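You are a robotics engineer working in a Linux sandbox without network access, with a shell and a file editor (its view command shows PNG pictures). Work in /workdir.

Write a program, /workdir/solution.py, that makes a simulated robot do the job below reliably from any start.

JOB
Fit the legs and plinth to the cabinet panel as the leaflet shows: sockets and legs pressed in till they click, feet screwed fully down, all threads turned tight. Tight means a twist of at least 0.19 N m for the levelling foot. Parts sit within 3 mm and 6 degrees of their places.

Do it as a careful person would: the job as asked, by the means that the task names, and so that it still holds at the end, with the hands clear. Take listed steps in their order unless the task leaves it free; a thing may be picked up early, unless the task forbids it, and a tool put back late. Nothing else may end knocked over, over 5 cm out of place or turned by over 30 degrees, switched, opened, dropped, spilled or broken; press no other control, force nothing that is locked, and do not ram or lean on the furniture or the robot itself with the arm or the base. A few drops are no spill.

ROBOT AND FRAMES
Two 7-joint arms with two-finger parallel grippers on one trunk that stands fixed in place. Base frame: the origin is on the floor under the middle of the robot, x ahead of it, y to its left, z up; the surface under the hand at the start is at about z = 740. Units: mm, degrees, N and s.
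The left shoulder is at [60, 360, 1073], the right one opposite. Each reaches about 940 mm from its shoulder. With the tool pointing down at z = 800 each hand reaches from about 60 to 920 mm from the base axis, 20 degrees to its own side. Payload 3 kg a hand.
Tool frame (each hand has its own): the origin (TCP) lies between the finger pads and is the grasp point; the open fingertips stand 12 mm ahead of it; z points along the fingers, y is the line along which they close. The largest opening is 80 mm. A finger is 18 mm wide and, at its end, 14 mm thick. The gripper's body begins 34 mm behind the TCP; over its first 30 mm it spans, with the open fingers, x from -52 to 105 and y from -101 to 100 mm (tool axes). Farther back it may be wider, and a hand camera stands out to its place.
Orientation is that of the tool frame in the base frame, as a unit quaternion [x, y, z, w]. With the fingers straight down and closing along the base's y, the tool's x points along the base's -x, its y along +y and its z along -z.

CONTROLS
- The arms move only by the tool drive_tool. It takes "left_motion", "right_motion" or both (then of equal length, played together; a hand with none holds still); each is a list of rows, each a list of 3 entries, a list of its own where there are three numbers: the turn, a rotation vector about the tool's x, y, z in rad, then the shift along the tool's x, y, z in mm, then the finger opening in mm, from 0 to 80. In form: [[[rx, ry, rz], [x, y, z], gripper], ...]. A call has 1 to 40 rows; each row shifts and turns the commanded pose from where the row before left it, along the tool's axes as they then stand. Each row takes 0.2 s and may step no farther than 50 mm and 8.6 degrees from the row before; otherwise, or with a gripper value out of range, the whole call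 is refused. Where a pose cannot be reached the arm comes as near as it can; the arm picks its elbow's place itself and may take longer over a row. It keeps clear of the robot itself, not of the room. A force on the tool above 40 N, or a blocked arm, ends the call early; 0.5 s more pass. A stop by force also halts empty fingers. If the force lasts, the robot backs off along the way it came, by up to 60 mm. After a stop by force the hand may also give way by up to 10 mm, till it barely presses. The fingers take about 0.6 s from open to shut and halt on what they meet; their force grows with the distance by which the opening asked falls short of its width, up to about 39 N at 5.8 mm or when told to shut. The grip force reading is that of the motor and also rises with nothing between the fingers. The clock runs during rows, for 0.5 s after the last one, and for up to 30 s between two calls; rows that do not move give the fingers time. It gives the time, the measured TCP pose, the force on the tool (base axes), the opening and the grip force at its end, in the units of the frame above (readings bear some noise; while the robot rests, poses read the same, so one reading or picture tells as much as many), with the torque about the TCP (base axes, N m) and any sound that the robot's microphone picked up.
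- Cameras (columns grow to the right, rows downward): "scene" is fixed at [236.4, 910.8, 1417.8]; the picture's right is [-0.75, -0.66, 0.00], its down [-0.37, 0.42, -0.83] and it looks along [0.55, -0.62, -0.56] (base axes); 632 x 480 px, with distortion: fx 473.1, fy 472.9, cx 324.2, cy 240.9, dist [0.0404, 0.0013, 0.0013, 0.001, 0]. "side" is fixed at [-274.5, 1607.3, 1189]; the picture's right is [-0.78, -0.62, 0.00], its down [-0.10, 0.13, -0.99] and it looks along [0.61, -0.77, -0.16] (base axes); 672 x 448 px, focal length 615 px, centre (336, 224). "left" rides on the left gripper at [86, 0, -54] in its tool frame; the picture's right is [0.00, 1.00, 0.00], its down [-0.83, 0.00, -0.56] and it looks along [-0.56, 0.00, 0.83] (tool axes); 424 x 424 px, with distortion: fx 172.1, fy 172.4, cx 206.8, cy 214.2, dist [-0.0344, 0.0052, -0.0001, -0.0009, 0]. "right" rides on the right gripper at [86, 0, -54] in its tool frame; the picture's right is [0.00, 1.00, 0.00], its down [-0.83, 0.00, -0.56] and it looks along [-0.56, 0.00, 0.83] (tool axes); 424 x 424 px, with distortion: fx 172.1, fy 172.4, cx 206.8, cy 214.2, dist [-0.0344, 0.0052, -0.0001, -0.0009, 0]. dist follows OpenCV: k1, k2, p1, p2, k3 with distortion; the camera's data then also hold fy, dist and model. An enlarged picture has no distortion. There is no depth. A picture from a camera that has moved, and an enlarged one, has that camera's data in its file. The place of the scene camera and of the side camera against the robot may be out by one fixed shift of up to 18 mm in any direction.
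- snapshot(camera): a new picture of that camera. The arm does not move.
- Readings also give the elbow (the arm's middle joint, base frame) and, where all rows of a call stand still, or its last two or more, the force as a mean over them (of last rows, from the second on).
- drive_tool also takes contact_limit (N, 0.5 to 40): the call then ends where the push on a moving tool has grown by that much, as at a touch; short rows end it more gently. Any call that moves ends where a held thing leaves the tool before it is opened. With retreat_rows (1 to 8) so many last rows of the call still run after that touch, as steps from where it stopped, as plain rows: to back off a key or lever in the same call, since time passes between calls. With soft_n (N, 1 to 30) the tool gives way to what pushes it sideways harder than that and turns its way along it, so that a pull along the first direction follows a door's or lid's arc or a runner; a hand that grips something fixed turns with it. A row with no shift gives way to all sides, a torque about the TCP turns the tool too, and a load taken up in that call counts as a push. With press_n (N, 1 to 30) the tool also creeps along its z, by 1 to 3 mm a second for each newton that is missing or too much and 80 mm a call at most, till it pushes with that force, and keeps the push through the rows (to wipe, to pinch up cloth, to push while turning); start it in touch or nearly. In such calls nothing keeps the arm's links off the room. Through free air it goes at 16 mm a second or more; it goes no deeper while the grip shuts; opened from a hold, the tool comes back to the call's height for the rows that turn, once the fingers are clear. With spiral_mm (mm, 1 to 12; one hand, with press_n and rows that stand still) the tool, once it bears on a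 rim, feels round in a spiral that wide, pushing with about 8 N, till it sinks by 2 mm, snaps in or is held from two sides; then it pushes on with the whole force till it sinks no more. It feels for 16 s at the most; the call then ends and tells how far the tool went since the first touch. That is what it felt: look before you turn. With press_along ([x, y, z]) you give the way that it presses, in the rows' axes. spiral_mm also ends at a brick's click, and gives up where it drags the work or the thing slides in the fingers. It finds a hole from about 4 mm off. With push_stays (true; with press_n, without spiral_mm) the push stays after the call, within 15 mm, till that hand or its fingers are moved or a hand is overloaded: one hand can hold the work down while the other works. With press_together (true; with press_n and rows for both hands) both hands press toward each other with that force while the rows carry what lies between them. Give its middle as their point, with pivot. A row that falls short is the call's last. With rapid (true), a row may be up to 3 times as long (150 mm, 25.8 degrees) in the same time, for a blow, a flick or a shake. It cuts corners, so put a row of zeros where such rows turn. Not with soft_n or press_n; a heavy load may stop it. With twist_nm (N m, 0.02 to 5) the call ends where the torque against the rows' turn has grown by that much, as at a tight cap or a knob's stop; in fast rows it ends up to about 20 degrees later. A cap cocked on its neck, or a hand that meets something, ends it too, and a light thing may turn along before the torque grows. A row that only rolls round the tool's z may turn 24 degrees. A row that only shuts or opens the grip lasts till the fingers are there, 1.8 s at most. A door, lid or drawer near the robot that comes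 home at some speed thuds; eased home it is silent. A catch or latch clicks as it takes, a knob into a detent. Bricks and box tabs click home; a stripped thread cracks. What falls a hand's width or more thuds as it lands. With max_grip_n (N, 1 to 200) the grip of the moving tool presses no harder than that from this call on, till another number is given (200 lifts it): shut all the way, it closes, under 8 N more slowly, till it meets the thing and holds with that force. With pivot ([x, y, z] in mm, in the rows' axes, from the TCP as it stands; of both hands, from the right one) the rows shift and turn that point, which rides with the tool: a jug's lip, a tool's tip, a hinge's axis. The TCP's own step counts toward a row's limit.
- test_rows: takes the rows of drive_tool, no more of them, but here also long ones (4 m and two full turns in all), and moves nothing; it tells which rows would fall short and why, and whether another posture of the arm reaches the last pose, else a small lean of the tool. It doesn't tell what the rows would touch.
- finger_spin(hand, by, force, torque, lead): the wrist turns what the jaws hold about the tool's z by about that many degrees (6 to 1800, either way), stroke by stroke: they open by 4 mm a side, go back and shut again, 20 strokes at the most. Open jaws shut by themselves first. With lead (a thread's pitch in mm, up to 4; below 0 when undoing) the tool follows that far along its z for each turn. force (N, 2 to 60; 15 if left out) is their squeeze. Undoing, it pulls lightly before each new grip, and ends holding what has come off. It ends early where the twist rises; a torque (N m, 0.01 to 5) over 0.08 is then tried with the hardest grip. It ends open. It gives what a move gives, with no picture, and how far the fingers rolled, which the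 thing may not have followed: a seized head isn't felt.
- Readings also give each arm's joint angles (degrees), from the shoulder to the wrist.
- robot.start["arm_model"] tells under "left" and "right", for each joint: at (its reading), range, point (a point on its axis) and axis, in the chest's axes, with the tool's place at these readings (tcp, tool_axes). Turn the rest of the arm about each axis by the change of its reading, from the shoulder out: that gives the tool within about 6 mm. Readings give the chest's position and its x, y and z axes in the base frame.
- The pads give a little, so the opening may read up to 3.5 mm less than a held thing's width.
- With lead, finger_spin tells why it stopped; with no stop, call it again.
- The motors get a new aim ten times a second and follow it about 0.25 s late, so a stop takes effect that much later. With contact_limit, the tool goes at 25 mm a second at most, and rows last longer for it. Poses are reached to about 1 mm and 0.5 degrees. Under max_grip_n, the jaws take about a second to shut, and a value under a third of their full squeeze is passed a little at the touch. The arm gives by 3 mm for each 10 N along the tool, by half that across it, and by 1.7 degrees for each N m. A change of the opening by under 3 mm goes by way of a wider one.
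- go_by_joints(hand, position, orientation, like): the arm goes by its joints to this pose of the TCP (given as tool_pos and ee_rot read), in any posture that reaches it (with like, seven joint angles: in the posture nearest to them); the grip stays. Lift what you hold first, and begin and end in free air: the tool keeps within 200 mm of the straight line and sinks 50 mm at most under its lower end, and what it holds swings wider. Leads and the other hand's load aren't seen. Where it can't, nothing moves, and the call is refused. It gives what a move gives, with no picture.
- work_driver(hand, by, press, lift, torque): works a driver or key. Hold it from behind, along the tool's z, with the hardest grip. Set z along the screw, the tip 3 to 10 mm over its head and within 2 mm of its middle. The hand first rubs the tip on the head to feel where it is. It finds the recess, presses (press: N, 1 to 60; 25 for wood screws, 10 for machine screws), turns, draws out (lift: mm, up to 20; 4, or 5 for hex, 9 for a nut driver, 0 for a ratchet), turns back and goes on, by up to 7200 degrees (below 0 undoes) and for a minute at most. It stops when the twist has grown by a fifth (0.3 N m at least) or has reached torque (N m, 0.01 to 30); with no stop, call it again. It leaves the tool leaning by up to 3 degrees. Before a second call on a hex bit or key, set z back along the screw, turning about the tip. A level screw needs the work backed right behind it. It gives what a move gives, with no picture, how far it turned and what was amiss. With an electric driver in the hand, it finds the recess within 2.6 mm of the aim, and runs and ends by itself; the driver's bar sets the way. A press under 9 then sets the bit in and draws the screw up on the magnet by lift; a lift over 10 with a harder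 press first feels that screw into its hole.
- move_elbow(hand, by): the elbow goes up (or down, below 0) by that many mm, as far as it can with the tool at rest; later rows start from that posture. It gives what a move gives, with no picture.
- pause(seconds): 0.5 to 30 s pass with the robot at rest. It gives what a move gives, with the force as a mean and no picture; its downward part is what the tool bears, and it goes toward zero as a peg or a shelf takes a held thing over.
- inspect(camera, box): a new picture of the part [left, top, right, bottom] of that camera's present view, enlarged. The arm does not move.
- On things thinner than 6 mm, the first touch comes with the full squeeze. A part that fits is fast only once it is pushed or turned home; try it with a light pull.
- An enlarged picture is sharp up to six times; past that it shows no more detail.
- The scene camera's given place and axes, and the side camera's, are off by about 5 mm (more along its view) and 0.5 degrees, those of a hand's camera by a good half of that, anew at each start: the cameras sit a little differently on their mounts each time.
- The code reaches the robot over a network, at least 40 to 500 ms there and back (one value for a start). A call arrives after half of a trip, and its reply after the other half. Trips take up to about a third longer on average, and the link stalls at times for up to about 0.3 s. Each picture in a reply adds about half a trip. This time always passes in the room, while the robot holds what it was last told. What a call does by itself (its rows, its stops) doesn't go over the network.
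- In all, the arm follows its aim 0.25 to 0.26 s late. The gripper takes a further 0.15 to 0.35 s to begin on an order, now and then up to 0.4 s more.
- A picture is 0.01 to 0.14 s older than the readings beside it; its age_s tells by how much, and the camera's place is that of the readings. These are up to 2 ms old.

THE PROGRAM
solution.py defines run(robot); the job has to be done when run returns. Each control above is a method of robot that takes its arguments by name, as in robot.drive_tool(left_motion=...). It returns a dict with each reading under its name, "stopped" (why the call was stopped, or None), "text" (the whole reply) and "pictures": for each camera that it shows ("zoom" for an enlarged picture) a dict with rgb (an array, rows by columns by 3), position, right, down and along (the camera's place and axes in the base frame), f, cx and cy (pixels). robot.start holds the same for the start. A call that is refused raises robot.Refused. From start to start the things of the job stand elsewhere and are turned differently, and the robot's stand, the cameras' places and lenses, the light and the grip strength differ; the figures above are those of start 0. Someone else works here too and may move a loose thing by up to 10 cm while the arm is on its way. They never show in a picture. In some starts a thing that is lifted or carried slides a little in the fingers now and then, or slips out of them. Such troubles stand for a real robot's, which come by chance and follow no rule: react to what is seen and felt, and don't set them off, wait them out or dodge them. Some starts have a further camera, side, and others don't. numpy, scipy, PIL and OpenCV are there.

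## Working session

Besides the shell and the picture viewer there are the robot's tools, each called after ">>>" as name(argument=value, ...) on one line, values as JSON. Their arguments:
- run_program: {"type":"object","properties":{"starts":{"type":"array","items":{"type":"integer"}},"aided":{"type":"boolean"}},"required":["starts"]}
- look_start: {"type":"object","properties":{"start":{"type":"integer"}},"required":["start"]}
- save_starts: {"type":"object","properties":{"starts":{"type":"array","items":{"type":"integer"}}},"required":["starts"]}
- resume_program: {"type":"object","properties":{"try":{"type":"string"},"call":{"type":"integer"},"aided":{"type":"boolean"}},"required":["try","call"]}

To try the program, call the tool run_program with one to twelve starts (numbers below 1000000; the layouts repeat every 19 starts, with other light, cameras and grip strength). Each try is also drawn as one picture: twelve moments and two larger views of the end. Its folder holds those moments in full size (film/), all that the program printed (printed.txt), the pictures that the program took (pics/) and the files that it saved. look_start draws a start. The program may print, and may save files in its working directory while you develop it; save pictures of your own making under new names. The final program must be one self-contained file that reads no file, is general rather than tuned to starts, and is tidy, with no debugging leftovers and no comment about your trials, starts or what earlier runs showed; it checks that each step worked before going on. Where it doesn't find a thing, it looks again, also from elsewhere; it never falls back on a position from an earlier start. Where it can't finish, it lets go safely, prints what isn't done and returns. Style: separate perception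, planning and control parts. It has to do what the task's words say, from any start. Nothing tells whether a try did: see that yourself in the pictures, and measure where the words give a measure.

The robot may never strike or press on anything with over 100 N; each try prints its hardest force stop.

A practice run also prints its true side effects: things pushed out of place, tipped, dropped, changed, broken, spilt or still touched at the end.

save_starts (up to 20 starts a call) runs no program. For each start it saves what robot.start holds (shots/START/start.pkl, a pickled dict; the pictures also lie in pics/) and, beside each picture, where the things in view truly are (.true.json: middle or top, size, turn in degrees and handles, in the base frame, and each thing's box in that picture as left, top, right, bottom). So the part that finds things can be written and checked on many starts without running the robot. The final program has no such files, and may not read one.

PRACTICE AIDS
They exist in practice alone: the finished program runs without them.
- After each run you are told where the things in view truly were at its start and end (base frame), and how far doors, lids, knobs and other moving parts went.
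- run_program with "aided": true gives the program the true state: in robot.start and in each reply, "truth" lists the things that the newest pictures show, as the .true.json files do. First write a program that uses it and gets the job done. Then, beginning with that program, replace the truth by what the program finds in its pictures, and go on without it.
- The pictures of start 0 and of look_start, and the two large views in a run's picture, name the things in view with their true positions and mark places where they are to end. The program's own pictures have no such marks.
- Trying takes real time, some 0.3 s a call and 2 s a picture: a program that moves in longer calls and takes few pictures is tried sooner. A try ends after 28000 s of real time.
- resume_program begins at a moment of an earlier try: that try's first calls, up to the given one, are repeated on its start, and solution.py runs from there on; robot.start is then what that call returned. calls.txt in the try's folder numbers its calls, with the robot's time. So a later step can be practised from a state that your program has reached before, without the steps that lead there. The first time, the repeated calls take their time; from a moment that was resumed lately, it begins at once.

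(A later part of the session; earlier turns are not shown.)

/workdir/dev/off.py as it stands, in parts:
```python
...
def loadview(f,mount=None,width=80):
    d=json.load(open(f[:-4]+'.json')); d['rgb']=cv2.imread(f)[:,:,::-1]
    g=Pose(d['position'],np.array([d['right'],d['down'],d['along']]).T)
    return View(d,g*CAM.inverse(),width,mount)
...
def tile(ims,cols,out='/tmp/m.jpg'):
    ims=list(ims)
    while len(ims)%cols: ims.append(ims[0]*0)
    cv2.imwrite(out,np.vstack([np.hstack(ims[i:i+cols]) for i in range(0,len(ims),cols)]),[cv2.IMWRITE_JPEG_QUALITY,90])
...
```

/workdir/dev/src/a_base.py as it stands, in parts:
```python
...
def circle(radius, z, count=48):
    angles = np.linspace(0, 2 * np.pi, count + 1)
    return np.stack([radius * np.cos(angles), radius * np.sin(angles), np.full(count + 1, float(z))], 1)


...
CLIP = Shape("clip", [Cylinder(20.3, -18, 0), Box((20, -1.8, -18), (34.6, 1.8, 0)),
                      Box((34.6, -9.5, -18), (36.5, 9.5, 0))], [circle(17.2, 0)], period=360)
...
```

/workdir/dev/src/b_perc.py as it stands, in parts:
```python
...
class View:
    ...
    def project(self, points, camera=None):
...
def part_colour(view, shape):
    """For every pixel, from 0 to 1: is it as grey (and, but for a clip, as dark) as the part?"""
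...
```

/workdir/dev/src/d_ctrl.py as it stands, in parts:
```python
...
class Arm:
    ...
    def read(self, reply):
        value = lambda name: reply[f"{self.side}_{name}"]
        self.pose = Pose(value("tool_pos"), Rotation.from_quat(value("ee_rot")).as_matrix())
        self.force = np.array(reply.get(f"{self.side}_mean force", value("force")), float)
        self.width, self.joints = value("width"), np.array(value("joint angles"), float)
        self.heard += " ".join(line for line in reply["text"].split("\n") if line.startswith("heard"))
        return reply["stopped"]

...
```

```bash
cd /workdir && cat dev/src/d_ctrl.py; cat dev/hooks.py
```

```text
# ======================================================================================
# Control
# ======================================================================================

class Blocked(Failure):
    """The arm met something, or fell short, where it should have moved freely."""


class Slipped(Failure):
    """The load has left the fingers."""


class Arm:
    """One arm. Rows are steps from the commanded pose, so that pose (aim) is tracked here."""

    def __init__(self, robot, side):
        self.robot, self.side = robot, side
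        self.reach = Reach(robot.start, side)
        self.mount = Pose()
        self.load = self.grasp = None
        self.heard = ""
        self.read(robot.start)
        self.aim, self.opening = self.pose, 80.0
        self.lens = self.look()
        self.lens_place = self.pose.inverse() * self.lens.given

    def read(self, reply):
        value = lambda name: reply[f"{self.side}_{name}"]
        self.pose = Pose(value("tool_pos"), Rotation.from_quat(value("ee_rot")).as_matrix())
        self.force = np.array(reply.get(f"{self.side}_mean force", value("force")), float)
        self.width, self.joints = value("width"), np.array(value("joint angles"), float)
        self.heard += " ".join(line for line in reply["text"].split("\n") if line.startswith("heard"))
        return reply["stopped"]

    def look(self, points=None):
        """A picture of the hand's camera; with points, one enlarged to show them."""
        if points is None:
            picture = self.call("snapshot", camera=self.side)["pictures"][self.side]
        else:
            pixels = self.lens.project(points, self.pose * self.lens_place * self.mount)
            size = self.lens.light.shape[0]
            span = np.clip(np.ptp(pixels, axis=0).max() + 12, 72, size)
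            corner = np.clip((pixels.min(0) + pixels.max(0) - span) / 2, 0, size - span)
            box = [int(round(edge)) for edge in (*corner, *(corner + span))]
            picture = self.call("inspect", camera=self.side, box=box)["pictures"]["zoom"]
        return View(picture, self.pose, self.width, self.mount)

    def call(self, control, **arguments):
        try:
            return getattr(self.robot, control)(**arguments)
        except self.robot.Refused as refusal:
            raise Blocked(f"{control} was refused: {refusal}") from refusal

    def drive(self, poses, **limits):
        """Play one row for each pose; gives the reason of a stop, or None."""
        for first in range(0, len(poses), 40):
            rows, last = [], self.aim
            for pose in poses[first:first + 40]:
                step = last.inverse() * pose
                rows.append([Rotation.from_matrix(step.R).as_rotvec().tolist(), step.p.tolist(), float(self.opening)])
                last = pose
            stopped = self.read(self.call("drive_tool", **{f"{self.side}_motion": rows}, **limits))
            self.aim = last
            if self.load and self.width < self.grasp.width - 8:
                name, self.aim, self.load = self.load.shape.name, self.pose, None
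                raise Slipped(f"the {name} slipped out of the fingers")
            if stopped:
                return stopped
        return None

    def move(self, *waypoints, step=40.0, rest=1, **limits):
        """Go through the waypoints without meeting anything."""
        poses, last = [], self.aim
        tolerance = 8 + 0.015 * np.linalg.norm(waypoints[-1].p - last.p)
        for waypoint in waypoints:
            if np.linalg.norm(waypoint.p - last.p) > 0.01 or waypoint.angle_to(last) > 0.01:
                poses += self.reach.between(last, waypoint, step, 8.0) + [waypoint] * rest
            last = waypoint
        stopped = self.drive(poses or [last], **limits)
        if stopped or np.linalg.norm(self.pose.p - last.p) > tolerance or self.pose.angle_to(last) > 3:
            self.aim = self.pose
            raise Blocked(f"the {self.side} arm did not get through")

    @property
    def wound_up(self):
        """Whether the shoulder or the forearm has rolled so far that it may soon meet its stop."""
        return abs(self.joints[[0, 2, 4]]).max() > 105

    def unwind(self):
        self.read(self.call("go_by_joints", hand=self.side, position=self.aim.p.tolist(),
                            orientation=Rotation.from_matrix(self.aim.R).as_quat().tolist(),
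                            like=[float(angle) for angle in self.reach.easy_posture(self.aim)]))
        self.aim = self.pose

    def settle(self, goal, gain):
        self.move(goal, step=10)
        self.trim(gain)

    def trim(self, gain):
        """Draw the tracked aim toward the measured pose."""
        off = Rotation.from_matrix(self.pose.R @ self.aim.R.T).as_rotvec(degrees=True)
        self.aim = self.aim.shifted((self.pose.p - self.aim.p) * gain).turned(off * gain)

    def home_in(self, goal, tolerance):
        for _ in range(3):
            self.settle(goal, 0.6)
            if np.linalg.norm(self.pose.p - goal.p) < tolerance:
                return

    def close_in(self, goal, heights):
        for height, gain in zip(heights, (0.5, 0.5, 0.35, 0.25)):
            self.settle(goal.raised(height), gain)

    def feel(self, goal, limit, step=1.5):
        """Go straight toward goal till something pushes back by limit; gives the way that is left."""
        start = self.aim
        way = goal.p - start.p
        if self.drive(self.reach.between(start, goal, step, 2.0), contact_limit=limit):
            self.aim = Pose(start.p + way * ((self.pose.p - start.p) @ way) / (way @ way), goal.R)
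        return float((goal.p - self.pose.p) @ way / np.linalg.norm(way))

    def grip(self, opening):
        self.opening = opening
        self.drive([self.aim] * 2)

    def press(self, force):
        """Push down step by step, yielding sideways, till the push reaches force or something clicks."""
        floor = self.pose.p[2] - 12 - force / 1.5
        while "snap" not in self.heard and self.force[2] < force and self.aim.p[2] > floor:
            step = np.clip((force + 2 - self.force[2]) / 3, 1.0, 2.5)
            self.drive([self.aim.shifted(self.force * [0.12, 0.12, 0] - UP * step)] * 3)

    def relax(self):
        self.move(Pose(self.pose.p, self.aim.R))

    def screw(self, angle, torque, lead):
        """Turn what the fingers hold; gives whether the twist rose to torque."""
        reply = self.call("finger_spin", hand=self.side, by=angle, force=20, torque=torque, lead=lead)
        self.read(reply)
        self.aim, self.opening, self.load = self.pose, min(80.0, self.width), None
        return "rose to the torque" in reply["text"]




# ---------------- development hooks ----------------
import time as _time, pickle as _pickle, traceback as _tb
np.set_printoptions(suppress=True, precision=2, linewidth=250)
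_LOG = open('log.txt', 'w'); _S = dict(n=0, clock=0, truth=[], job=None, k=0)
def _log(*a): print(*a, file=_LOG, flush=True)
class _Robot:
    def __init__(s, r): s.r = r; s.start = r.start; s.Refused = r.Refused
    def __getattr__(s, name):
        def call(**k):
            r = getattr(s.r, name)(**k); _S['n'] += 1; _S['clock'] = r.get('clock', _S['clock']); _S['reply'] = r
            if r.get('truth') and name in ('snapshot', 'inspect'): _S['truth'] = r['truth']
            if name == 'finger_spin': _log('   spin', r['stopped'], [l for l in r['text'].split('\n') if l.startswith(('fingers', 'strokes', 'heard'))], r['left_tool_pos'])
            return r
        return call
_drive = Arm.drive
def _d(self, poses, **k):
    _S['drv'] = 1
    try: return _drive(self, poses, **k)
    finally:
        r = _S['reply']; g = poses[-1]; y, l = attitude(g)
        _log(f"{_S['n']:4d} {self.side[0]} n{len(poses)} {g.p.round(1)} y{y:.0f} l{np.linalg.norm(l):.1f} e{(self.pose.p - g.p).round(1)} a{self.pose.angle_to(g):.1f} F{self.force.round(1)} w{self.width} j{self.joints[[0,1,2,4]].round().astype(int).tolist()}".replace(', ', ','), *k.values(), (r['stopped'] or '').replace('the force on the tool changed by as much as was asked','CONTACT').replace('stopped in ','').split(';')[0][:70], *[l for l in r['text'].split('\n') if l.startswith('heard')])
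Arm.drive = _d
def _true(shape, pose):
    n = {'leg': 'tube', 'panel': 'panel', 'plinth': 'cabinet plinth'}.get(shape.name, shape.name)
    T = [t for t in _S['truth'] if n in t['name']]
    if not T: return ''
    c = pose({'clip': [8, 0, -9], 'plinth': [0, 3, -70], 'panel': [0, 0, -9]}.get(shape.name, -UP * SPECS[shape].length / 2 if shape in SPECS else np.zeros(3)))
    t = min(T, key=lambda t: np.linalg.norm(c - t['centre']))
    return f"est-true {c - t['centre']} yaw {wrap(pose.yaw - t['yaw'], 90):.1f} truetilt {t['tilt']}"
def _wrapfit(name):
    f = globals()[name]
    def g(shape, guess, views, *a, **k):
        p, q = f(shape, guess, views, *a, **k)
        if not _S.get('quiet'):
            _log(f"{_S['n']:4d}   {name} {shape.name} {p.p} d{p.p - guess.p} yaw{p.yaw:.1f} dang{p.angle_to(guess):.1f} tilt{p.tilt:.1f} q{q:.2f}", _true(shape, p))
            vs = views if isinstance(views, list) else [views]
            _pickle.dump(dict(n=_S['n'], shape=shape.name, guess=(guess.p, guess.R), pose=(p.p, p.R), q=q, cam=(vs[-1].camera.p, vs[-1].camera.R), screens=[(s.name, x.p, x.R) for s, x in vs[-1].screens], width=_S["job"].left.width if _S["job"] else 80), _FITS); _FITS.flush()
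        return p, q
    globals()[name] = g
_FITS = open('fits.pkl', 'wb')
_wrapfit('locate'); _wrapfit('locate_held')
_wp = Job.watch_plinth
def _w(self, g):
    p = _wp(self, g); _log('   watch', p.p, p.p - g.p, Rotation.from_matrix(p.R @ g.R.T).as_rotvec(degrees=True), _true(PLINTH, p)); return p
Job.watch_plinth = _w
def _quiet(name):
    f = globals()[name]
    def g(*a, **k):
        _S['quiet'] = True
        try: return f(*a, **k)
        finally: _S['quiet'] = False
    globals()[name] = g
_quiet('sight_holes')
_cal = calibrate
def calibrate(*a):
    m, p, e = _cal(*a); _log('   calibrate', len(a[1]), m.p, Rotation.from_matrix(m.R).as_rotvec(degrees=True), p.p, round(p.yaw, 2), round(e, 2)); return m, p, e
_steps = Job.steps
def _state(job):
    P = lambda p: (p.p, p.R); T = lambda t: t and (t.shape.name, P(t.pose), t.shape.solids[0].low if t.shape.name == 'rack' else 0); b = job.bench
    return dict(panel=b.panel and P(b.panel), fitted=[(s.name, k, P(p)) for (s, k), p in b.fitted.items()], loose=[T(t) for t in b.loose], racks=[T(t) for t in b.racks],
                arms={a.side: (P(a.aim), P(a.mount), a.opening, T(a.load)) for a in (job.left, job.right)}, n=_S['n'])
def _st(self):
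    _S['job'] = self
    if _RESUME: _restore(self, _RESUME)
    for name, step in _steps(self):
        if _RESUME and _RESUME['step']:
            if name != _RESUME['step']: continue
            _RESUME['step'] = None
        if name == _STOP: return
        yield name, step
_att = Job.attempt
def _at(self, name, step):
    _log('=====', name, 'call', _S['n'], 'clock', _S['clock'], 'cpu', round(_time.process_time()))
    _pickle.dump((name, _state(self)), _STATES); _STATES.flush()
    return _att(self, name, step)
Job.attempt = _at
_STATES = open('states.pkl', 'wb')
Job.steps = _st
def _restore(job, st):
    SH = {s.name: s for s in SPECS}; P = lambda p: Pose(*p); b = job.bench
    T = lambda t: t and Thing(SH[t[0]] if t[0] != 'rack' else Shape('rack', [block(-t[2][0], -t[2][1], t[2][2], 0) if np.ndim(t[2]) else block(t[2], 32, -26, 0)]), P(t[1]))
    _S['n'] = st['n'] + 2
    b.panel = P(st['panel']); b.fitted = {(SH[s], k): P(p) for s, k, p in st['fitted']}; b.loose = [T(t) for t in st['loose']]; b.racks = [T(t) for t in st['racks']]
    for a in (job.left, job.right):
        aim, m, a.opening, load = st['arms'][a.side]; a.aim, a.mount, a.load = P(aim), P(m), T(load); assert not load
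def _truth():
    r = _S['robot'].r.snapshot(camera='scene'); _S['n'] += 1
    _log('   TRUTH', *[f"{t['name'].split()[-1]}{[int(c) for c in t['centre']]}y{t['yaw']:.0f}t{t['tilt']:.0f}".replace(' ', '') for t in r.get('truth', [])])
_sa = Job.seek_lacking
def _wd(self):
    _S['job'] = self; _truth(); _sa(self); _log('   stock', *[f"{t.shape.name}{t.pose.p.round().astype(int)}y{t.pose.yaw:.0f}t{t.pose.tilt:.0f}" for t in self.bench.loose])
Job.seek_lacking = _wd
_str = strays
def strays(*a):
    r = _str(*a); _log('   STRAYS', a[0].name, *[p.round() for p in r]); return r
_fnd = Tumbled.find
def _fn(self, near):
    p, q = _fnd(self, near); _log('   TUMBLED', self.shape.name, p(self.middle), 'tilt', round(p.tilt, 1), 'q', round(q, 2), _true(next(s for s in SPECS if s.whole is self.shape), p)); return p, q
Tumbled.find = _fn
_plr = plan_relay
def plan_relay(reaches, thing, *a):
    t0 = _time.process_time(); r = _plr(reaches, thing, *a)
    d = lambda t: f"y{attitude(t)[0]:.0f} l{np.linalg.norm(attitude(t)[1]):.0f}"
    _log('   RELAY', thing.shape.name, thing.middle.round(), f't{thing.pose.tilt:.0f}', r and ('LR'[reaches.index(r[0])], d(r[1].tool), r[1].width, '->', r[2].p.round().tolist(), d(r[2] * r[1].load.pose.inverse()), round(r[2].tilt), r[1].rest), f'{_time.process_time() - t0:.0f}s'); return r
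_unw = Arm.unwind
def _un(self):
    j = self.joints; _unw(self); _log('   UNWIND', self.side, j, self.joints, self.pose.p)
Arm.unwind = _un
_pck = Job.pick
def _pk(self, arm, g):
    _log('   PICK', arm.side, g.thing.shape.name, g.thing.middle.round(), 'final' * g.final); return _pck(self, arm, g)
Job.pick = _pk
import builtins as _bi
def print(*a, **k):
    _bi.print(*a, **k)
    if 'file' not in k: _bi.print('!!!!!', *a, file=_LOG, flush=True)
def _verdict():
    T = _S['robot'].r.snapshot(camera='scene').get('truth')
    if not T: return
    pan = next(t for t in T if 'panel' in t['name']); P = Pose.level(np.add(pan['centre'], [0, 0, 9]), pan['yaw']).inverse(); out = []
    for key, places in dict(socket=STATIONS + [0, 0, 9.7], tube=STATIONS + [0, 0, 72], clip=STATIONS[2:] + [0, 8, 39], foot=STATIONS + [0, 0, 127.5], cabinet_plinth=np.array([[0, 102, 70]])).items():
        Q = np.array([P(t['centre']) for t in T if key.replace('_', ' ') in t['name']]).reshape(-1, 3)
        out.append(f"{key}:{len(Q)} " + (f"{np.linalg.norm(Q[:, None] - places, axis=2).min(1).max():.1f}" if len(Q) else ''))
    _log('VERDICT', *out, 'clip yaws', [round(wrap(t['yaw'] - pan['yaw'] - 90)) for t in T if 'clip' in t['name']])
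_run = run
def run(robot):
    _S['robot'] = _Robot(robot)
    try: _run(_S['robot'])
    except Exception: _log(_tb.format_exc()); _bi.print(_tb.format_exc()[-150:])
    try: _verdict()
    except Exception: _log(_tb.format_exc())
    _log('END call', _S['n'], 'clock', _S['clock'], 'cpu', round(_time.process_time()))
```

```bash
cd /workdir && ls runs/027_start121 | head -20; sed -n '262,345p' runs/027_start121/log.txt | cut -c1-330
```

```text
calls.txt
film
film.png
fits.pkl
log.txt
pics
printed.txt
solution.py
states.pkl
 251 l n16 [585.1 276.6 874.6] y6 l0.6 e[ 0.5 -0.1  1.5] a0.1 F[ 0.2 -0.5  0.4] w21.7 j[-28,19,36,-20] 7 row 16 (left hand): CONTACT heard: snap
 252 l n2 [585.6 276.5 876.1] y6 l0.6 e[0.2 0.2 0. ] a0.1 F[-1.5 -2.2  0.9] w21.7 j[-28,19,36,-20] 
 253 l n2 [585.6 276.5 876.1] y6 l0.6 e[0.8 1.  0. ] a0.1 F[-0.7 -0.4  0. ] w44.5 j[-28,19,36,-20] 
 254 l n4 [585.2 276.5 916.1] y6 l0.6 e[ 0.6  0.5 -0.8] a0.1 F[-0.4 -0.3 -0.4] w44.5 j[-31,13,40,-14] 
 255 l n3 [585.2 276.5 936.1] y6 l0.6 e[ 1.3  0.1 -0.3] a0.1 F[0.  1.  0.2] w44.5 j[-31,11,40,-11] 
===== clip 3 call 255 clock 565.7 cpu 73
   PICK left clip [624.  -5. 749.] final
 256 l n17 [623.5  -5.  805.6] y-80 l0.0 e[0.5 0.7 0.2] a0.4 F[ 0.1 -0.2 -0.4] w60.6 j[-2,52,41,-43] 
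 257   locate clip [623.32  -4.5  757.59] d[-0.18  0.5   0.  ] yaw-118.4 dang1.6 tilt0.0 q0.43 est-true [ 0.51  0.47 -0.41] yaw 0.6 truetilt 0
 258 l n3 [623.3  -4.5 785.6] y-78 l0.0 e[-0.5 -0.2  0.3] a0.4 F[ 0.1 -1.  -0.3] w60.6 j[-1,54,39,-44] 
 259 l n3 [623.3  -4.5 774.6] y-78 l0.0 e[ 0.4 -0.3  0.1] a0.4 F[-0.1 -0.4  1. ] w60.6 j[0,55,38,-45] 
 260 l n4 [623.3  -4.5 757.6] y-78 l0.0 e[-0.5  0.4 -0.6] a0.3 F[-0.6 -0.5  0.5] w60.6 j[0,57,37,-45] 6 
 261 l n2 [623.3  -4.5 757.6] y-78 l0.0 e[-0.3  0.5 -0.6] a0.3 F[-0.2  0.  -0. ] w40.4 j[0,57,37,-45] 
 262 l n3 [623.3  -4.5 777.6] y-78 l0.0 e[-0.4  0.7 -0.5] a0.3 F[ 0.2 -0.7  0.4] w40.4 j[0,55,38,-44] 
 263   locate_held clip [623.4   -4.3  777.89] d[ 0.4  -0.02  0.2 ] yaw-118.3 dang0.8 tilt0.8 q0.53 est-true [ 0.6  -0.47 -0.01] yaw 0.7 truetilt 0
 264 l n23 [808.5 156.5 958. ] y-44 l0.2 e[-175.6 -151.  -142.7] a31.9 F[ 0.  -0.3  0. ] w0.0 j[-2,51,40,-41] 4 row 3 (left hand): the held thing left the tool
!!!!! clip 3: the clip slipped out of the fingers
 265 l n2 [632.9   5.5 815.3] y-76 l0.3 e[-0.1 -0.1  0.4] a0.0 F[ 0.   0.2 -0.2] w11.9 j[-2,51,40,-41] 
 266 l n9 [632.9   5.5 935.3] y-76 l0.3 e[-0.9 -1.3  0.7] a0.0 F[ 0.  -0.5 -0.3] w11.9 j[-6,40,46,-32] 
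 267 l n16 [ 664.3  207.8 1033.6] y-0 l0.0 e[ 0.  -0.5  0.8] a0.1 F[-0.4 -0.2 -0.6] w11.9 j[-21,18,39,-13] 
 268   locate panel [697.03 206.81 757.59] d[-1.37 -1.    0.  ] yaw-174.5 dang0.1 tilt0.0 q0.60 est-true [ 0.03 -0.19 -0.41] yaw 0.5 truetilt 0
   TRUTH panel[697,207,749]y-175t0 clip[639,12,749]y-115t0 clip[602,-142,749]y-104t0 plinth[732,-207,816]y-90t0 socket[585,276,768]y5t0 tube[808,155,830]y-85t0 foot[695,-40,762]y-90t0 socket[795,296,768]y-175t0 tube[795,296,830]y-85t0 foot[680,-131,762]y-97t0 socket[808,155,768]y-175t0 tube[599,135,830]y-85t0 foot[827,-29,762]y-
 270 l n12 [680. 590. 990.] y40 l0.0 e[-0.5 -1.2 -0.7] a0.4 F[-0.4  0.3 -0.9] w79.7 j[-39,25,21,-10] 
 272 l n7 [780. 450. 990.] y40 l0.0 e[0.8 0.2 0.2] a0.3 F[0.4 0.  0.1] w79.7 j[-24,39,23,-15] 
 274 l n8 [700. 270. 990.] y40 l0.0 e[ 1.  -0.3  0.3] a0.2 F[ 0.  -0.7  0.2] w79.7 j[-18,24,29,-13] 
 276 l n14 [ 600.  700. 1040.] y0 l0.0 e[-1.   0.   0.6] a0.4 F[-0.4 -0.9  1.5] w79.7 j[-50,18,19,-6] 
 277 r n16 [680.  50. 990.] y40 l0.0 e[-0.6 -0.1  0.8] a0.2 F[ 0.6  0.4 -0.5] w80.0 j[25,41,13,-9] 
 279 r n6 [760. -50. 990.] y40 l0.0 e[ 0.5  0.7 -0.7] a0.2 F[-1.  -0.5  0.9] w80.0 j[18,47,11,-8] 
 281 r n6 [640. -60. 990.] y40 l0.0 e[ 0.1 -0.4 -0.2] a0.2 F[0.1 0.5 1.3] w80.0 j[16,23,13,-6] 
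   STRAYS clip [827. 214. 760.] [689. 304. 760.] [941. 898. 760.] [881. 898. 760.]
 283 r n14 [ 690. -480. 1040.] y0 l0.0 e[1.5 0.3 0.5] a0.2 F[0.2 0.1 0.3] w80.0 j[-7,18,-4,1] 
 284 l n17 [828.3 312.1 961.7] y-91 l22.0 e[-1.2 -1.1  0.3] a0.2 F[-0.4 -0.6  0.9] w79.7 j[-25,56,42,-12] 
 286 l n15 [730.6 232.4 961.7] y-11 l22.0 e[-0.   0.9 -0.6] a0.2 F[0.7 0.6 0. ] w79.7 j[-7,23,18,-15] 
 288 l n15 [792.2 122.3 961.7] y69 l22.0 e[ 1.2 -0.2 -0.5] a0.4 F[-0.1  0.2 -0.1] w79.7 j[26,50,-5,-19] 
   TUMBLED clip [806.18 233.88 779.01] tilt 95.3 q -0.01 est-true [164.33 214.43  29.48] yaw 4.1 truetilt 0
 290 l n25 [680.6 401.8 961.7] y-85 l22.0 e[-0.5 -0.4  1.1] a0.4 F[ 0.1 -0.4 -0.8] w79.7 j[-42,24,36,10] 
 292 l n15 [591.3 312.7 961.7] y-5 l22.0 e[-0.2 -0.5  0.8] a0.5 F[-0.2  0.1 -0.2] w79.7 j[-24,1,29,0] 
 294 l n15 [663.5 209.3 961.7] y75 l22.0 e[-0.2  0.3 -0.3] a0.3 F[0.  0.3 0.2] w79.7 j[-1,22,23,-36] 
   TUMBLED clip [653.48 289.19 781.35] tilt 46.7 q 0.15 est-true [ 21.31 280.37  29.69] yaw -40.0 truetilt 0
 296 l n19 [736.6 909.8 983.5] y-3 l34.3 e[ 0.4 -1.3  0.7] a0.3 F[-0.8  0.2 -0.7] w79.7 j[-59,66,38,-11] 
 298 l n9 [806.6 815.9 975.2] y31 l29.7 e[ 1.  -0.2  1. ] a0.1 F[ 0.6 -0.3  0. ] w79.7 j[-40,58,16,-19] 
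 300 l n9 [858.1 710.8 983.5] y66 l34.3 e[-0.1  0.5  0.3] a0.2 F[ 0.4  0.3 -0.2] w79.7 j[-19,61,-2,-29] 
   TUMBLED clip [945.98 913.07 766.5 ] tilt 86.5 q 0.15 est-true [301.11 901.4   22.93] yaw 21.8 truetilt 0
 302 l n15 [714.9 922.  977.2] y-8 l30.8 e[ 0.1  0.1 -1.4] a0.1 F[ 0.4  0.4 -1. ] w79.7 j[-58,68,36,-9] 
 304 l n10 [790.7 838.8 964.3] y33 l23.4 e[-0.5 -0.4  0.2] a0.2 F[ 0.2  0.8 -0.1] w79.7 j[-40,63,16,-17] 
 306 l n10 [836.7 736.2 977.2] y75 l30.8 e[-0.2  0.   0.4] a0.2 F[ 0.  -0.3  0.3] w79.7 j[-22,65,0,-28] 
   TUMBLED clip [942.55 919.23 761.89] tilt 90.0 q 0.15 est-true [296.25 907.86  16.1 ] yaw 20.1 truetilt 0
!!!!! clip 3: a clip is not in sight
 308 l n3 [ 834.5  735.2 1000. ] y75 l30.8 e[-1.1  0.3 -0.2] a0.1 F[-0.7  0.3  0.4] w79.7 j[-21,62,0,-28] 
 309 l n16 [ 662.9  206.8 1033.6] y-0 l0.0 e[ 1.5 -0.   0.9] a0.1 F[ 0.   0.2 -0.4] w79.7 j[-15,17,32,-10] 
 310   locate panel [697.21 206.96 757.59] d[0.19 0.15 0.  ] yaw-174.5 dang0.0 tilt0.0 q0.60 est-true [ 0.21 -0.04 -0.41] yaw 0.5 truetilt 0
   TRUTH panel[697,207,749]y-175t0 clip[639,12,749]y-115t0 clip[602,-142,749]y-104t0 plinth[732,-207,816]y-90t0 socket[585,276,768]y5t0 tube[808,155,830]y-85t0 foot[695,-40,762]y-90t0 socket[795,296,768]y-175t0 tube[795,296,830]y-85t0 foot[680,-131,762]y-97t0 socket[808,155,768]y-175t0 tube[599,135,830]y-85t0 foot[827,-29,762]y-
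 312 l n9 [680. 450. 990.] y-40 l0.0 e[ 0.1 -1.3 -0.9] a0.2 F[ 0.1  0.  -0.7] w79.7 j[-34,20,28,-11] 
 314 l n7 [780. 310. 990.] y-40 l0.0 e[ 0.5 -0.4 -0.6] a0.1 F[-0.2 -0.3 -0.6] w79.7 j[-16,39,27,-18] 
 316 l n8 [700. 130. 990.] y-40 l0.0 e[-0.1  1.3  0.4] a0.1 F[ 0.4 -0.8 -0.5] w79.7 j[-7,31,32,-18] 
 318 l n17 [ 600.  700. 1040.] y0 l0.0 e[ 0.7  0.  -0.3] a0.4 F[-1.  -0.1  0.3] w79.7 j[-44,18,13,-4] 
 319 r n13 [680. -90. 990.] y-40 l0.0 e[-0.1  0.1 -0.3] a0.3 F[-0.1 -0.7 -0.8] w80.0 j[20,26,4,-2] 
 321 r n6 [ 760. -190.  990.] y-40 l0.0 e[-1.   0.8 -0.1] a0.3 F[0.5 0.8 0.4] w80.0 j[13,35,1,-1] 
 323 r n6 [ 640. -200.  990.] y-40 l0.0 e[-0.1 -0.4  0.1] a0.1 F[-0.5 -0.3  0.2] w80.0 j[14,14,1,0] 
   STRAYS clip [ 914. -488.  760.] [683. 172. 760.] [647. 271. 760.] [566. 217. 760.]
 325 r n10 [ 882.1 -384.   964.5] y-73 l23.6 e[0.9 0.6 0.3] a0.3 F[ 0.9 -1.7 -0.9] w80.0 j[8,64,-14,-11] 
 327 r n13 [ 817.  -473.5  961.7] y-9 l22.0 e[-0.1 -0.   0.3] a0.1 F[ 0.8 -1.3 -0.6] w80.0 j[-15,35,7,-7] 
 329 r n13 [ 853.  -578.1  964.5] y56 l23.6 e[-0.1  0.4  0. ] a0.4 F[ 0.2 -0.1 -0.6] w80.0 j[-31,65,28,-3] 
   TUMBLED clip [ 963.97 -502.    772.26] tilt 98.3 q 0.09 est-true [ 356.8  -359.17   29.31] yaw 4.9 truetilt 0
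 331 r n12 [ 690. -480. 1040.] y-0 l0.0 e[-0.4  0.8  0.3] a0.4 F[0.7 0.2 0.5] w80.0 j[-28,19,20,-7] 
 332 l n18 [694.6 269.4 961.7] y-97 l22.0 e[ 0.1 -0.5 -1.1] a0.2 F[-0.5  0.5 -0.3] w79.7 j[-30,28,38,6] 
 334 l n15 [589.1 200.4 961.7] y-17 l22.0 e[ 0.5  0.1 -0.2] a0.2 F[-0.3 -0.3  0.8] w79.7 j[-8,4,25,-5] 
 336 l n15 [638.8  84.4 961.7] y63 l22.0 e[ 0.7  0.1 -0.8] a0.3 F[-0.4  0.5  1.2] w79.7 j[20,24,12,-32] 
   TUMBLED clip [747.16 183.46 789.26] tilt 128.9 q -0.7 est-true [103.47 169.65  34.04] yaw -43.9 truetilt 0
 338 l n24 [644.6 369.1 961.7] y-89 l22.0 e[-0.  -0.2  0.6] a0.3 F[ 0.8 -0.1 -0.1] w79.7 j[-44,19,40,13] 
 340 l n15 [550.  285.7 961.7] y-9 l22.0 e[ 1.  -0.4  0.1] a0.2 F[-0.1 -0.7  0.3] w79.7 j[-34,-6,45,16] 
 342 l n15 [615.7 178.  961.7] y71 l22.0 e[0.4 0.3 0.1] a0.2 F[ 0.   0.2 -0.1] w79.7 j[-9,18,34,-38] 
   TUMBLED clip [637.57 231.84 779.55] tilt 112.1 q -0.0 est-true [  5.08 215.33  29.37] yaw -9.7 truetilt 0
 344 l n26 [575.9 314.6 961.7] y-96 l22.0 e[0.4 0.7 0.3] a0.1 F[-0.   0.1  0.2] w79.7 j[-68,14,68,13] 
 346 l n15 [471.6 243.7 961.7] y-16 l22.0 e[-0.4 -0.2  0.7] a0.2 F[-0.1 -0.5  0.2] w79.7 j[-46,-39,71,72] 
 348 l n15 [523.3 128.6 961.7] y64 l22.0 e[-0.5  0.4 -0.4] a0.3 F[-0.8 -0.3 -0.5] w79.7 j[-66,-69,89,53] 
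   TUMBLED clip [615.17 231.57 779.99] tilt 90.2 q 0.09 est-true [-23.08 211.71  29.68] yaw 30.4 truetilt 0
!!!!! clip 3: a clip is not in sight
 350 l n4 [ 523.1  128.8 1000. ] y64 l22.1 e[ 0.3 -0.1  0.1] a0.1 F[0.  0.6 0.2] w79.7 j[-65,-68,84,49] 
 351 l n12 [ 663.1  207.  1033.6] y-0 l0.0 e[0.3 0.1 0.1] a0.1 F[-0.7 -0.3  0.3] w79.7 j[-104,-41,103,42] 
 352   locate panel [697.22 206.9  757.59] d[ 0.01 -0.06  0.  ] yaw-174.5 dang0.0 tilt0.0 q0.60 est-true [ 0.22 -0.1  -0.41] yaw 0.5 truetilt 0
   TRUTH panel[697,207,749]y-175t0 clip[639,12,749]y-115t0 clip[602,-142,749]y-104t0 plinth[732,-207,816]y-90t0 socket[585,276,768]y5t0 tube[808,155,830]y-85t0 foot[695,-40,762]y-90t0 socket[795,296,768]y-175t0 tube[795,296,830]y-85t0 foot[680,-131,762]y-97t0 socket[808,155,768]y-175t0 tube[599,135,830]y-85t0 foot[827,-29,762]y-
 354 l n10 [ 660.  520. 1020.] y-0 l0.0 e[ 0.   0.  -0.7] a0.1 F[0.  0.4 0. ] w79.7 j[-134,-39,106,40] 
 356 l n8 [ 600.  700. 1040.] y-0 l0.0 e[ 0.1 -0.1 -0.3] a0.0 F[-0.1 -0.3  0.8] w79.7 j[-155,-39,108,39] 
```

```bash
cd /workdir && grep -n -E "TRUTH|stock|STRAYS|TUMBLED|RELAY|PICK|!!!|=====" runs/027_start107/log.txt | cut -c1-600 | head -70; cat dev/off.py
```

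```text
1:===== finding the parts call 2 clock 0 cpu 1
26:   TRUTH panel[795,231,749]y-90t0 clip[604,92,749]y-90t0 clip[606,-17,749]y-93t0 plinth[732,-207,816]y-90t0 socket[611,430,767]y-90t0 tube[613,530,806]y-90t0 foot[705,-19,762]y-91t0 socket[695,430,767]y-90t0 tube[689,530,806]y-90t0 foot[713,-123,762]y-111t0 socket[779,430,767]y-90t0 tube[765,530,806]y-90t0 foot[842,23,762]y-93t0 socket[863,430,767]y-90t0 tube[841,530,806]y-90t0 foot[873,-63,762]y-86t0
27:   stock plinth[ 732 -211  885]y-0t0 socket[611 430 788]y88t0 socket[695 430 788]y90t0 socket[779 430 788]y90t0 socket[862 430 788]y90t0 leg[689 530 868]y0t0 leg[841 530 868]y0t0 leg[766 530 868]y0t0 leg[613 530 868]y0t0 clip[607 -10 758]y-96t0 clip[604 100 758]y-88t0 foot[705 -20 784]y0t0 foot[ 712 -124  784]y0t0 foot[874 -64 784]y0t0 foot[842  22 784]y0t0
28:===== the first socket call 35 clock 65.4 cpu 42
29:   PICK left socket [611. 430. 767.] final
61:===== moving the panel call 66 clock 159.7 cpu 46
62:   RELAY clip [604. 100. 749.] t0 ('L', 'y-88 l0', 40.5, '->', [650.0, 670.0, 758.0], 'y-88 l0', 0, 0.0) 0s
63:   PICK left clip [604. 100. 749.] final
66:!!!!! moving the panel: the clip is not where it was expected
70:   TRUTH panel[795,231,749]y-90t0 clip[571,149,749]y-96t0 clip[606,-17,749]y-93t0 plinth[732,-207,816]y-90t0 socket[857,335,768]y-90t0 tube[613,530,806]y-90t0 foot[705,-19,762]y-91t0 socket[695,430,767]y-90t0 tube[689,530,806]y-90t0 foot[713,-123,762]y-111t0 socket[779,430,767]y-90t0 tube[765,530,806]y-90t0 foot[842,23,762]y-93t0 socket[863,430,767]y-90t0 tube[841,530,806]y-90t0 foot[873,-63,762]y-86t0
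78:   STRAYS clip [962. 475. 760.] [962. 541. 760.] [962. 415. 760.] [833. 292. 760.]
83:   TUMBLED clip [972.63 461.38 759.49] tilt 118.6 q 0.29 est-true [404.38 305.28   8.05] yaw 27.2 truetilt 0
84:   stock plinth[ 732 -211  885]y-0t0 socket[695 430 788]y90t0 socket[779 430 788]y90t0 socket[862 430 788]y90t0 leg[689 530 868]y0t0 leg[841 530 868]y0t0 leg[766 530 868]y0t0 leg[613 530 868]y0t0 clip[607 -10 758]y-96t0 foot[705 -20 784]y0t0 foot[ 712 -124  784]y0t0 foot[874 -64 784]y0t0 foot[842  22 784]y0t0 clip[980 463 764]y-69t61
96:===== freeing the parts call 104 clock 273.9 cpu 79
97:   RELAY foot [842.  22. 762.] t0 ('R', 'y-154 l29', 53, '->', [590.0, -110.0, 784.0], 'y146 l29', 0, 0.0) 2s
98:   PICK right foot [842.  22. 762.] 
114:   RELAY clip [973. 461. 759.] t61 None 1s
115:===== socket 1 call 119 clock 331.5 cpu 92
116:   PICK left socket [695. 430. 767.] final
149:===== socket 2 call 151 clock 398.9 cpu 95
150:   PICK left socket [779. 430. 767.] final
180:===== socket 3 call 180 clock 454.1 cpu 97
186:===== socket 4 call 185 clock 466.1 cpu 97
187:   PICK left socket [862. 430. 767.] final
199:   PICK left socket [863. 431. 767.] final
230:===== leg 3 call 226 clock 545.2 cpu 101
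231:   PICK left leg [613. 530. 806.] final
238:!!!!! leg 3: the fingers did not close on the leg
243:   TRUTH panel[689,194,749]y-180t0 clip[464,192,18]y23t90 clip[606,-17,749]y-93t0 plinth[732,-207,816]y-90t0 socket[794,133,767]y-180t0 tube[613,530,806]y-90t0 foot[705,-19,762]y-91t0 socket[794,275,767]y-180t0 tube[689,530,806]y-90t0 foot[713,-123,762]y-111t0 socket[584,273,767]y-180t0 tube[765,530,806]y-90t0 foot[591,-109,762]y-153t0 socket[585,131,768]y-180t0 tube[841,530,806]y-90t0 foot[873,-63,762]y-86t0
251:   STRAYS leg [ 917. -491.  760.] [614. 538. 760.] [ 803. -491.  760.] [ 860. -470.  760.]
255:   TUMBLED leg [ 964.86 -542.87  800.97] tilt 1.2 q 0.03 est-true [  123.86 -1072.87    -5.03] yaw -0.2 truetilt 0
260:   TUMBLED leg [612.92 530.41 807.79] tilt 0.2 q 0.47 est-true [-0.08  0.41  1.79] yaw -8.6 truetilt 0
261:   stock plinth[ 732 -211  885]y-0t0 leg[689 530 868]y0t0 leg[841 530 868]y0t0 leg[766 530 868]y0t0 clip[607 -10 758]y-96t0 foot[705 -20 784]y0t0 foot[ 712 -124  784]y0t0 foot[874 -64 784]y0t0 clip[980 463 764]y-69t61 foot[ 591 -109  784]y-60t0 leg[613 530 869]y0t0
262:   PICK left leg [613. 530. 808.] final
284:===== leg 1 call 284 clock 696.6 cpu 138
285:   PICK left leg [689. 530. 806.] final
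295:!!!!! leg 1: the leg slipped out of the fingers
300:   TRUTH panel[689,194,749]y-180t0 clip[464,192,18]y23t90 clip[606,-17,749]y-93t0 plinth[732,-207,816]y-90t0 socket[794,132,768]y-180t0 tube[794,132,830]y-91t0 foot[705,-19,762]y-91t0 socket[794,275,768]y-180t0 tube[689,530,806]y-90t0 foot[713,-123,762]y-111t0 socket[584,273,768]y-180t0 tube[765,530,806]y-90t0 foot[591,-109,762]y-153t0 socket[585,131,768]y-180t0 tube[841,530,806]y-90t0 foot[873,-63,762]y-86t0
308:   STRAYS leg [ 851. -500.  760.] [ 911. -494.  760.] [959. 883. 760.] [692. 535. 760.]
312:   TUMBLED leg [ 951.1  -505.9   807.01] tilt 28.5 q 0.03 est-true [ 157.1  -637.9   -22.99] yaw -31.2 truetilt 0
316:   TUMBLED leg [ 988.99 -527.94  790.7 ] tilt 56.2 q 0.04 est-true [ 194.99 -659.94  -39.3 ] yaw 19.7 truetilt 0
321:   TUMBLED leg [850.98 909.95 778.1 ] tilt 120.6 q -0.66 est-true [  9.98 379.95 -27.9 ] yaw -36.8 truetilt 0
325:   TUMBLED leg [688.66 530.64 810.35] tilt 0.4 q 0.3 est-true [-0.34  0.64  4.35] yaw -33.1 truetilt 0
326:   stock plinth[ 732 -211  885]y-0t0 leg[841 530 868]y0t0 leg[766 530 868]y0t0 clip[607 -10 758]y-96t0 foot[705 -20 784]y0t0 foot[ 712 -124  784]y0t0 foot[874 -64 784]y0t0 clip[980 463 764]y-69t61 foot[ 591 -109  784]y-60t0 leg[689 531 872]y0t0
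327:   PICK left leg [689. 531. 810.] final
349:===== leg 4 call 357 clock 919.3 cpu 227
350:   PICK left leg [766. 530. 806.] final
374:===== leg 2 call 380 clock 977.7 cpu 230
375:   PICK left leg [841. 530. 806.] final
397:===== clip 3 call 401 clock 1027.1 cpu 233
398:   RELAY clip [973. 461. 759.] t61 None 1s
399:   PICK left clip [607. -10. 749.] final
421:===== clip 4 call 422 clock 1081.8 cpu 240
422:   RELAY clip [973. 461. 759.] t61 None 1s
423:   PICK right plinth [ 732. -211.  815.] final
440:   RELAY clip [973. 461. 759.] t61 None 1s
441:!!!!! clip 4: no clip can be brought within reach
446:   TRUTH panel[689,194,749]y-180t0 clip[464,192,18]y23t90 clip[794,125,797]y-90t0 plinth[732,-358,810]y-90t0 socket[794,133,768]y-180t0 tube[794,132,830]y-91t0 foot[705,-19,762]y-91t0 socket[794,275,768]y-180t0 tube[794,275,830]y-91t0 foot[713,-123,762]y-111t0 socket[584,273,768]y-180t0 tube[585,131,830]y-90t0 foot[591,-109,762]y-153t0 socket[585,131,768]y-180t0 tube[584,273,830]y-90t0 foot[873,-63,762]y-86t0
447:   stock foot[705 -20 784]y0t0 foot[ 712 -124  784]y0t0 foot[874 -64 784]y0t0 clip[980 463 764]y-69t61 foot[ 591 -109  784]y-60t0 plinth[ 732 -361  880]y-0t0
448:   RELAY clip [973. 461. 759.] t61 None 1s
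449:!!!!! clip 4: no clip can be brought within reach
452:   TRUTH panel[689,194,749]y-180t0 clip[464,192,18]y23t90 clip[794,125,797]y-90t0 plinth[732,-358,810]y-90t0 socket[794,133,768]y-180t0 tube[794,132,830]y-91t0 foot[705,-19,762]y-91t0 socket[794,275,768]y-180t0 tube[794,275,830]y-91t0 foot[713,-123,762]y-111t0 socket[584,273,768]y-180t0 tube[585,131,830]y-90t0 foot[591,-109,762]y-153t0 socket[585,131,768]y-180t0 tube[584,273,830]y-90t0 foot[873,-63,762]y-86t0
453:   stock foot[705 -20 784]y0t0 foot[ 712 -124  784]y0t0 foot[874 -64 784]y0t0 clip[980 463 764]y-69t61 foot[ 591 -109  784]y-60t0 plinth[ 732 -361  880]y-0t0
454:   RELAY clip [973. 461. 759.] t61 None 1s
455:!!!!! clip 4: no clip can be brought within reach
458:   TRUTH panel[689,194,749]y-180t0 clip[464,192,18]y23t90 clip[794,125,797]y-90t0 plinth[732,-358,810]y-90t0 socket[794,133,768]y-180t0 tube[794,132,830]y-91t0 foot[705,-19,762]y-91t0 socket[794,275,768]y-180t0 tube[794,275,830]y-91t0 foot[713,-123,762]y-111t0 socket[584,273,768]y-180t0 tube[585,131,830]y-90t0 foot[591,-109,762]y-153t0 socket[585,131,768]y-180t0 tube[584,273,830]y-90t0 foot[873,-63,762]y-86t0
459:   stock foot[705 -20 784]y0t0 foot[ 712 -124  784]y0t0 foot[874 -64 784]y0t0 clip[980 463 764]y-69t61 foot[ 591 -109  784]y-60t0 plinth[ 732 -361  880]y-0t0
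460:   RELAY clip [973. 461. 759.] t61 None 1s
461:!!!!! clip 4: no clip can be brought within reach
464:   TRUTH panel[689,194,749]y-180t0 clip[464,192,18]y23t90 clip[794,125,797]y-90t0 plinth[732,-358,810]y-90t0 socket[794,133,768]y-180t0 tube[794,132,830]y-91t0 foot[705,-19,762]y-91t0 socket[794,275,768]y-180t0 tube[794,275,830]y-91t0 foot[713,-123,762]y-111t0 socket[584,273,768]y-180t0 tube[585,131,830]y-90t0 foot[591,-109,762]y-153t0 socket[585,131,768]y-180t0 tube[584,273,830]y-90t0 foot[873,-63,762]y-86t0
import sys,glob,json,os,time
import numpy as np, cv2
np.set_printoptions(suppress=True,precision=2,linewidth=200)
_src=''.join(open(f).read() for f in sorted(glob.glob('/workdir/dev/src/[a-y]_*.py')))
exec(compile(_src,'sol','exec'),globals())
CAM=Pose([86,0,-54],np.array([[0,1,0],[-.827,0,-.562],[-.562,0,.827]]).T)
def loadview(f,mount=None,width=80):
    d=json.load(open(f[:-4]+'.json')); d['rgb']=cv2.imread(f)[:,:,::-1]
    g=Pose(d['position'],np.array([d['right'],d['down'],d['along']]).T)
    return View(d,g*CAM.inverse(),width,mount)
def pics(run,kind): return [f for f in sorted(glob.glob(f'{run}/pics/*_{kind}.png'),key=lambda f:int(os.path.basename(f).split('_')[0])) if not os.path.basename(f).startswith('000')]
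def truth(s):
    seen={}
    for f in glob.glob(f'/workdir/shots/{s%19}/pics/*.true.json'):
        for t in json.load(open(f))['things']: seen[(t['name'],tuple(t['centre']))]=t
    return list(seen.values())
def overlay(view,items,scale=2,gamma=0.6,step=2.0):
    im=cv2.resize((255*(view.rgb/255)**gamma).astype(np.uint8)[:,:,::-1],None,fx=scale,fy=scale,interpolation=cv2.INTER_CUBIC).copy()
    for shape,pose in items:
        _,px,_=project_outline(shape,pose,view,step)
        for u in px: cv2.circle(im,tuple(int(v) for v in np.round(((u+.5)*scale-.5)*16)),14,(0,0,255),-1,cv2.LINE_AA,4)
    return im
def tile(ims,cols,out='/tmp/m.jpg'):
    ims=list(ims)
    while len(ims)%cols: ims.append(ims[0]*0)
    cv2.imwrite(out,np.vstack([np.hstack(ims[i:i+cols]) for i in range(0,len(ims),cols)]),[cv2.IMWRITE_JPEG_QUALITY,90])
STARTS=(0,1,2,4,5,6,8,11,12,14,15,17)
```

```bash
cd /workdir && ls runs/027_start107/pics | grep png | sed -n '20,40p' | tr '\n' ' '; echo; ls runs/027_start121/pics | grep png | awk -F_ '$1>60' | head -30 | tr '\n' ' '; cat dev/showfits.py; ls dev; ls runs | wc -l
```

```text
043_scene.png 047_zoom.png 054_zoom.png 057_zoom.png 058_zoom.png 083_zoom.png 086_left.png 087_scene.png 089_left.png 091_left.png 093_left.png 097_right.png 099_right.png 101_right.png 105_zoom.png 107_zoom.png 109_zoom.png 112_zoom.png 123_left.png 127_zoom.png 145_zoom.png 
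081_zoom.png 093_left.png 095_zoom.png 102_zoom.png 105_zoom.png 106_zoom.png 135_zoom.png 141_zoom.png 144_zoom.png 145_zoom.png 170_zoom.png 176_zoom.png 179_zoom.png 180_zoom.png 201_zoom.png 208_zoom.png 211_zoom.png 212_zoom.png 224_zoom.png 231_zoom.png 233_zoom.png 234_zoom.png 247_zoom.png 254_zoom.png 256_zoom.png 257_zoom.png 270_zoom.png 276_zoom.png 279_zoom.png 280_zoom.png """showfits.py RUN n1 n2 ... : overlay logged fits on their pictures"""
exec(open('/workdir/dev/off.py').read())
import pickle
def fits(run):
    f=open(f'{run}/fits.pkl','rb'); L=[]
    while True:
        try: L.append(pickle.load(f))
        except EOFError: return L
SH={s.name:s for s in (SOCKET,LEG,CLIP,FOOT,PLINTH,PANEL,HOLE_PAIR,HOLE)}
def viewof(run,fit):
    best=None
    for f in glob.glob(f'{run}/pics/*.json'):
        if 'true' in f or 'scene' in f or 'side' in f: continue
        d=json.load(open(f)); dist=np.linalg.norm(np.array(d['position'])-fit['cam'][0])
        if dist<12:
            v=loadview(f[:-5]+'.png',width=fit['width']); v.camera=Pose(*fit['cam'])
            off=np.linalg.norm(v.project(fit['guess'][0])-212)
            c=(round(dist/3),off)
            if best is None or c<best[0]: best=c,v,f
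    return best[1]
if __name__=='__main__':
    run=glob.glob(f'/workdir/runs/{sys.argv[1]}*')[0]; ns=[int(a) for a in sys.argv[2:]]
    ims=[overlay(viewof(run,f),[(SH[f['shape']],Pose(*f['pose']))],scale=1,step=1.5) for f in fits(run) if f['n'] in ns]
    tile(ims,min(3,len(ims)))
build.py
camlib.py
ctx.sh
dims.py
e1.py
ed.py
hooks.py
mont.py
off.py
plansim.py
samp.py
showfits.py
src
src_v1
sum.sh
t9.py
t_free.py
x0.py
x1.py
x_drop.py
92
```

```bash
cd /workdir && cat > /tmp/v1.py <<'E'
exec(open('/workdir/dev/off.py').read())
ims=[]
for n in ['089_left','091_left','093_left','097_right','099_right','101_right']:
    v=loadview(f'runs/027_start107/pics/{n}.png')
    im=v.rgb[:,:,::-1].astype(np.uint8).copy()
    c=(part_colour(v,CLIP)*255).astype(np.uint8)
    u=v.project(np.array([571,149,749.]))
    cv2.circle(im,tuple(u.astype(int)),22,(0,0,255),1)
    ims+=[im,cv2.cvtColor(c,cv2.COLOR_GRAY2BGR)]
tile(ims,4)
E
python /tmp/v1.py
```

```text
(no output)
```

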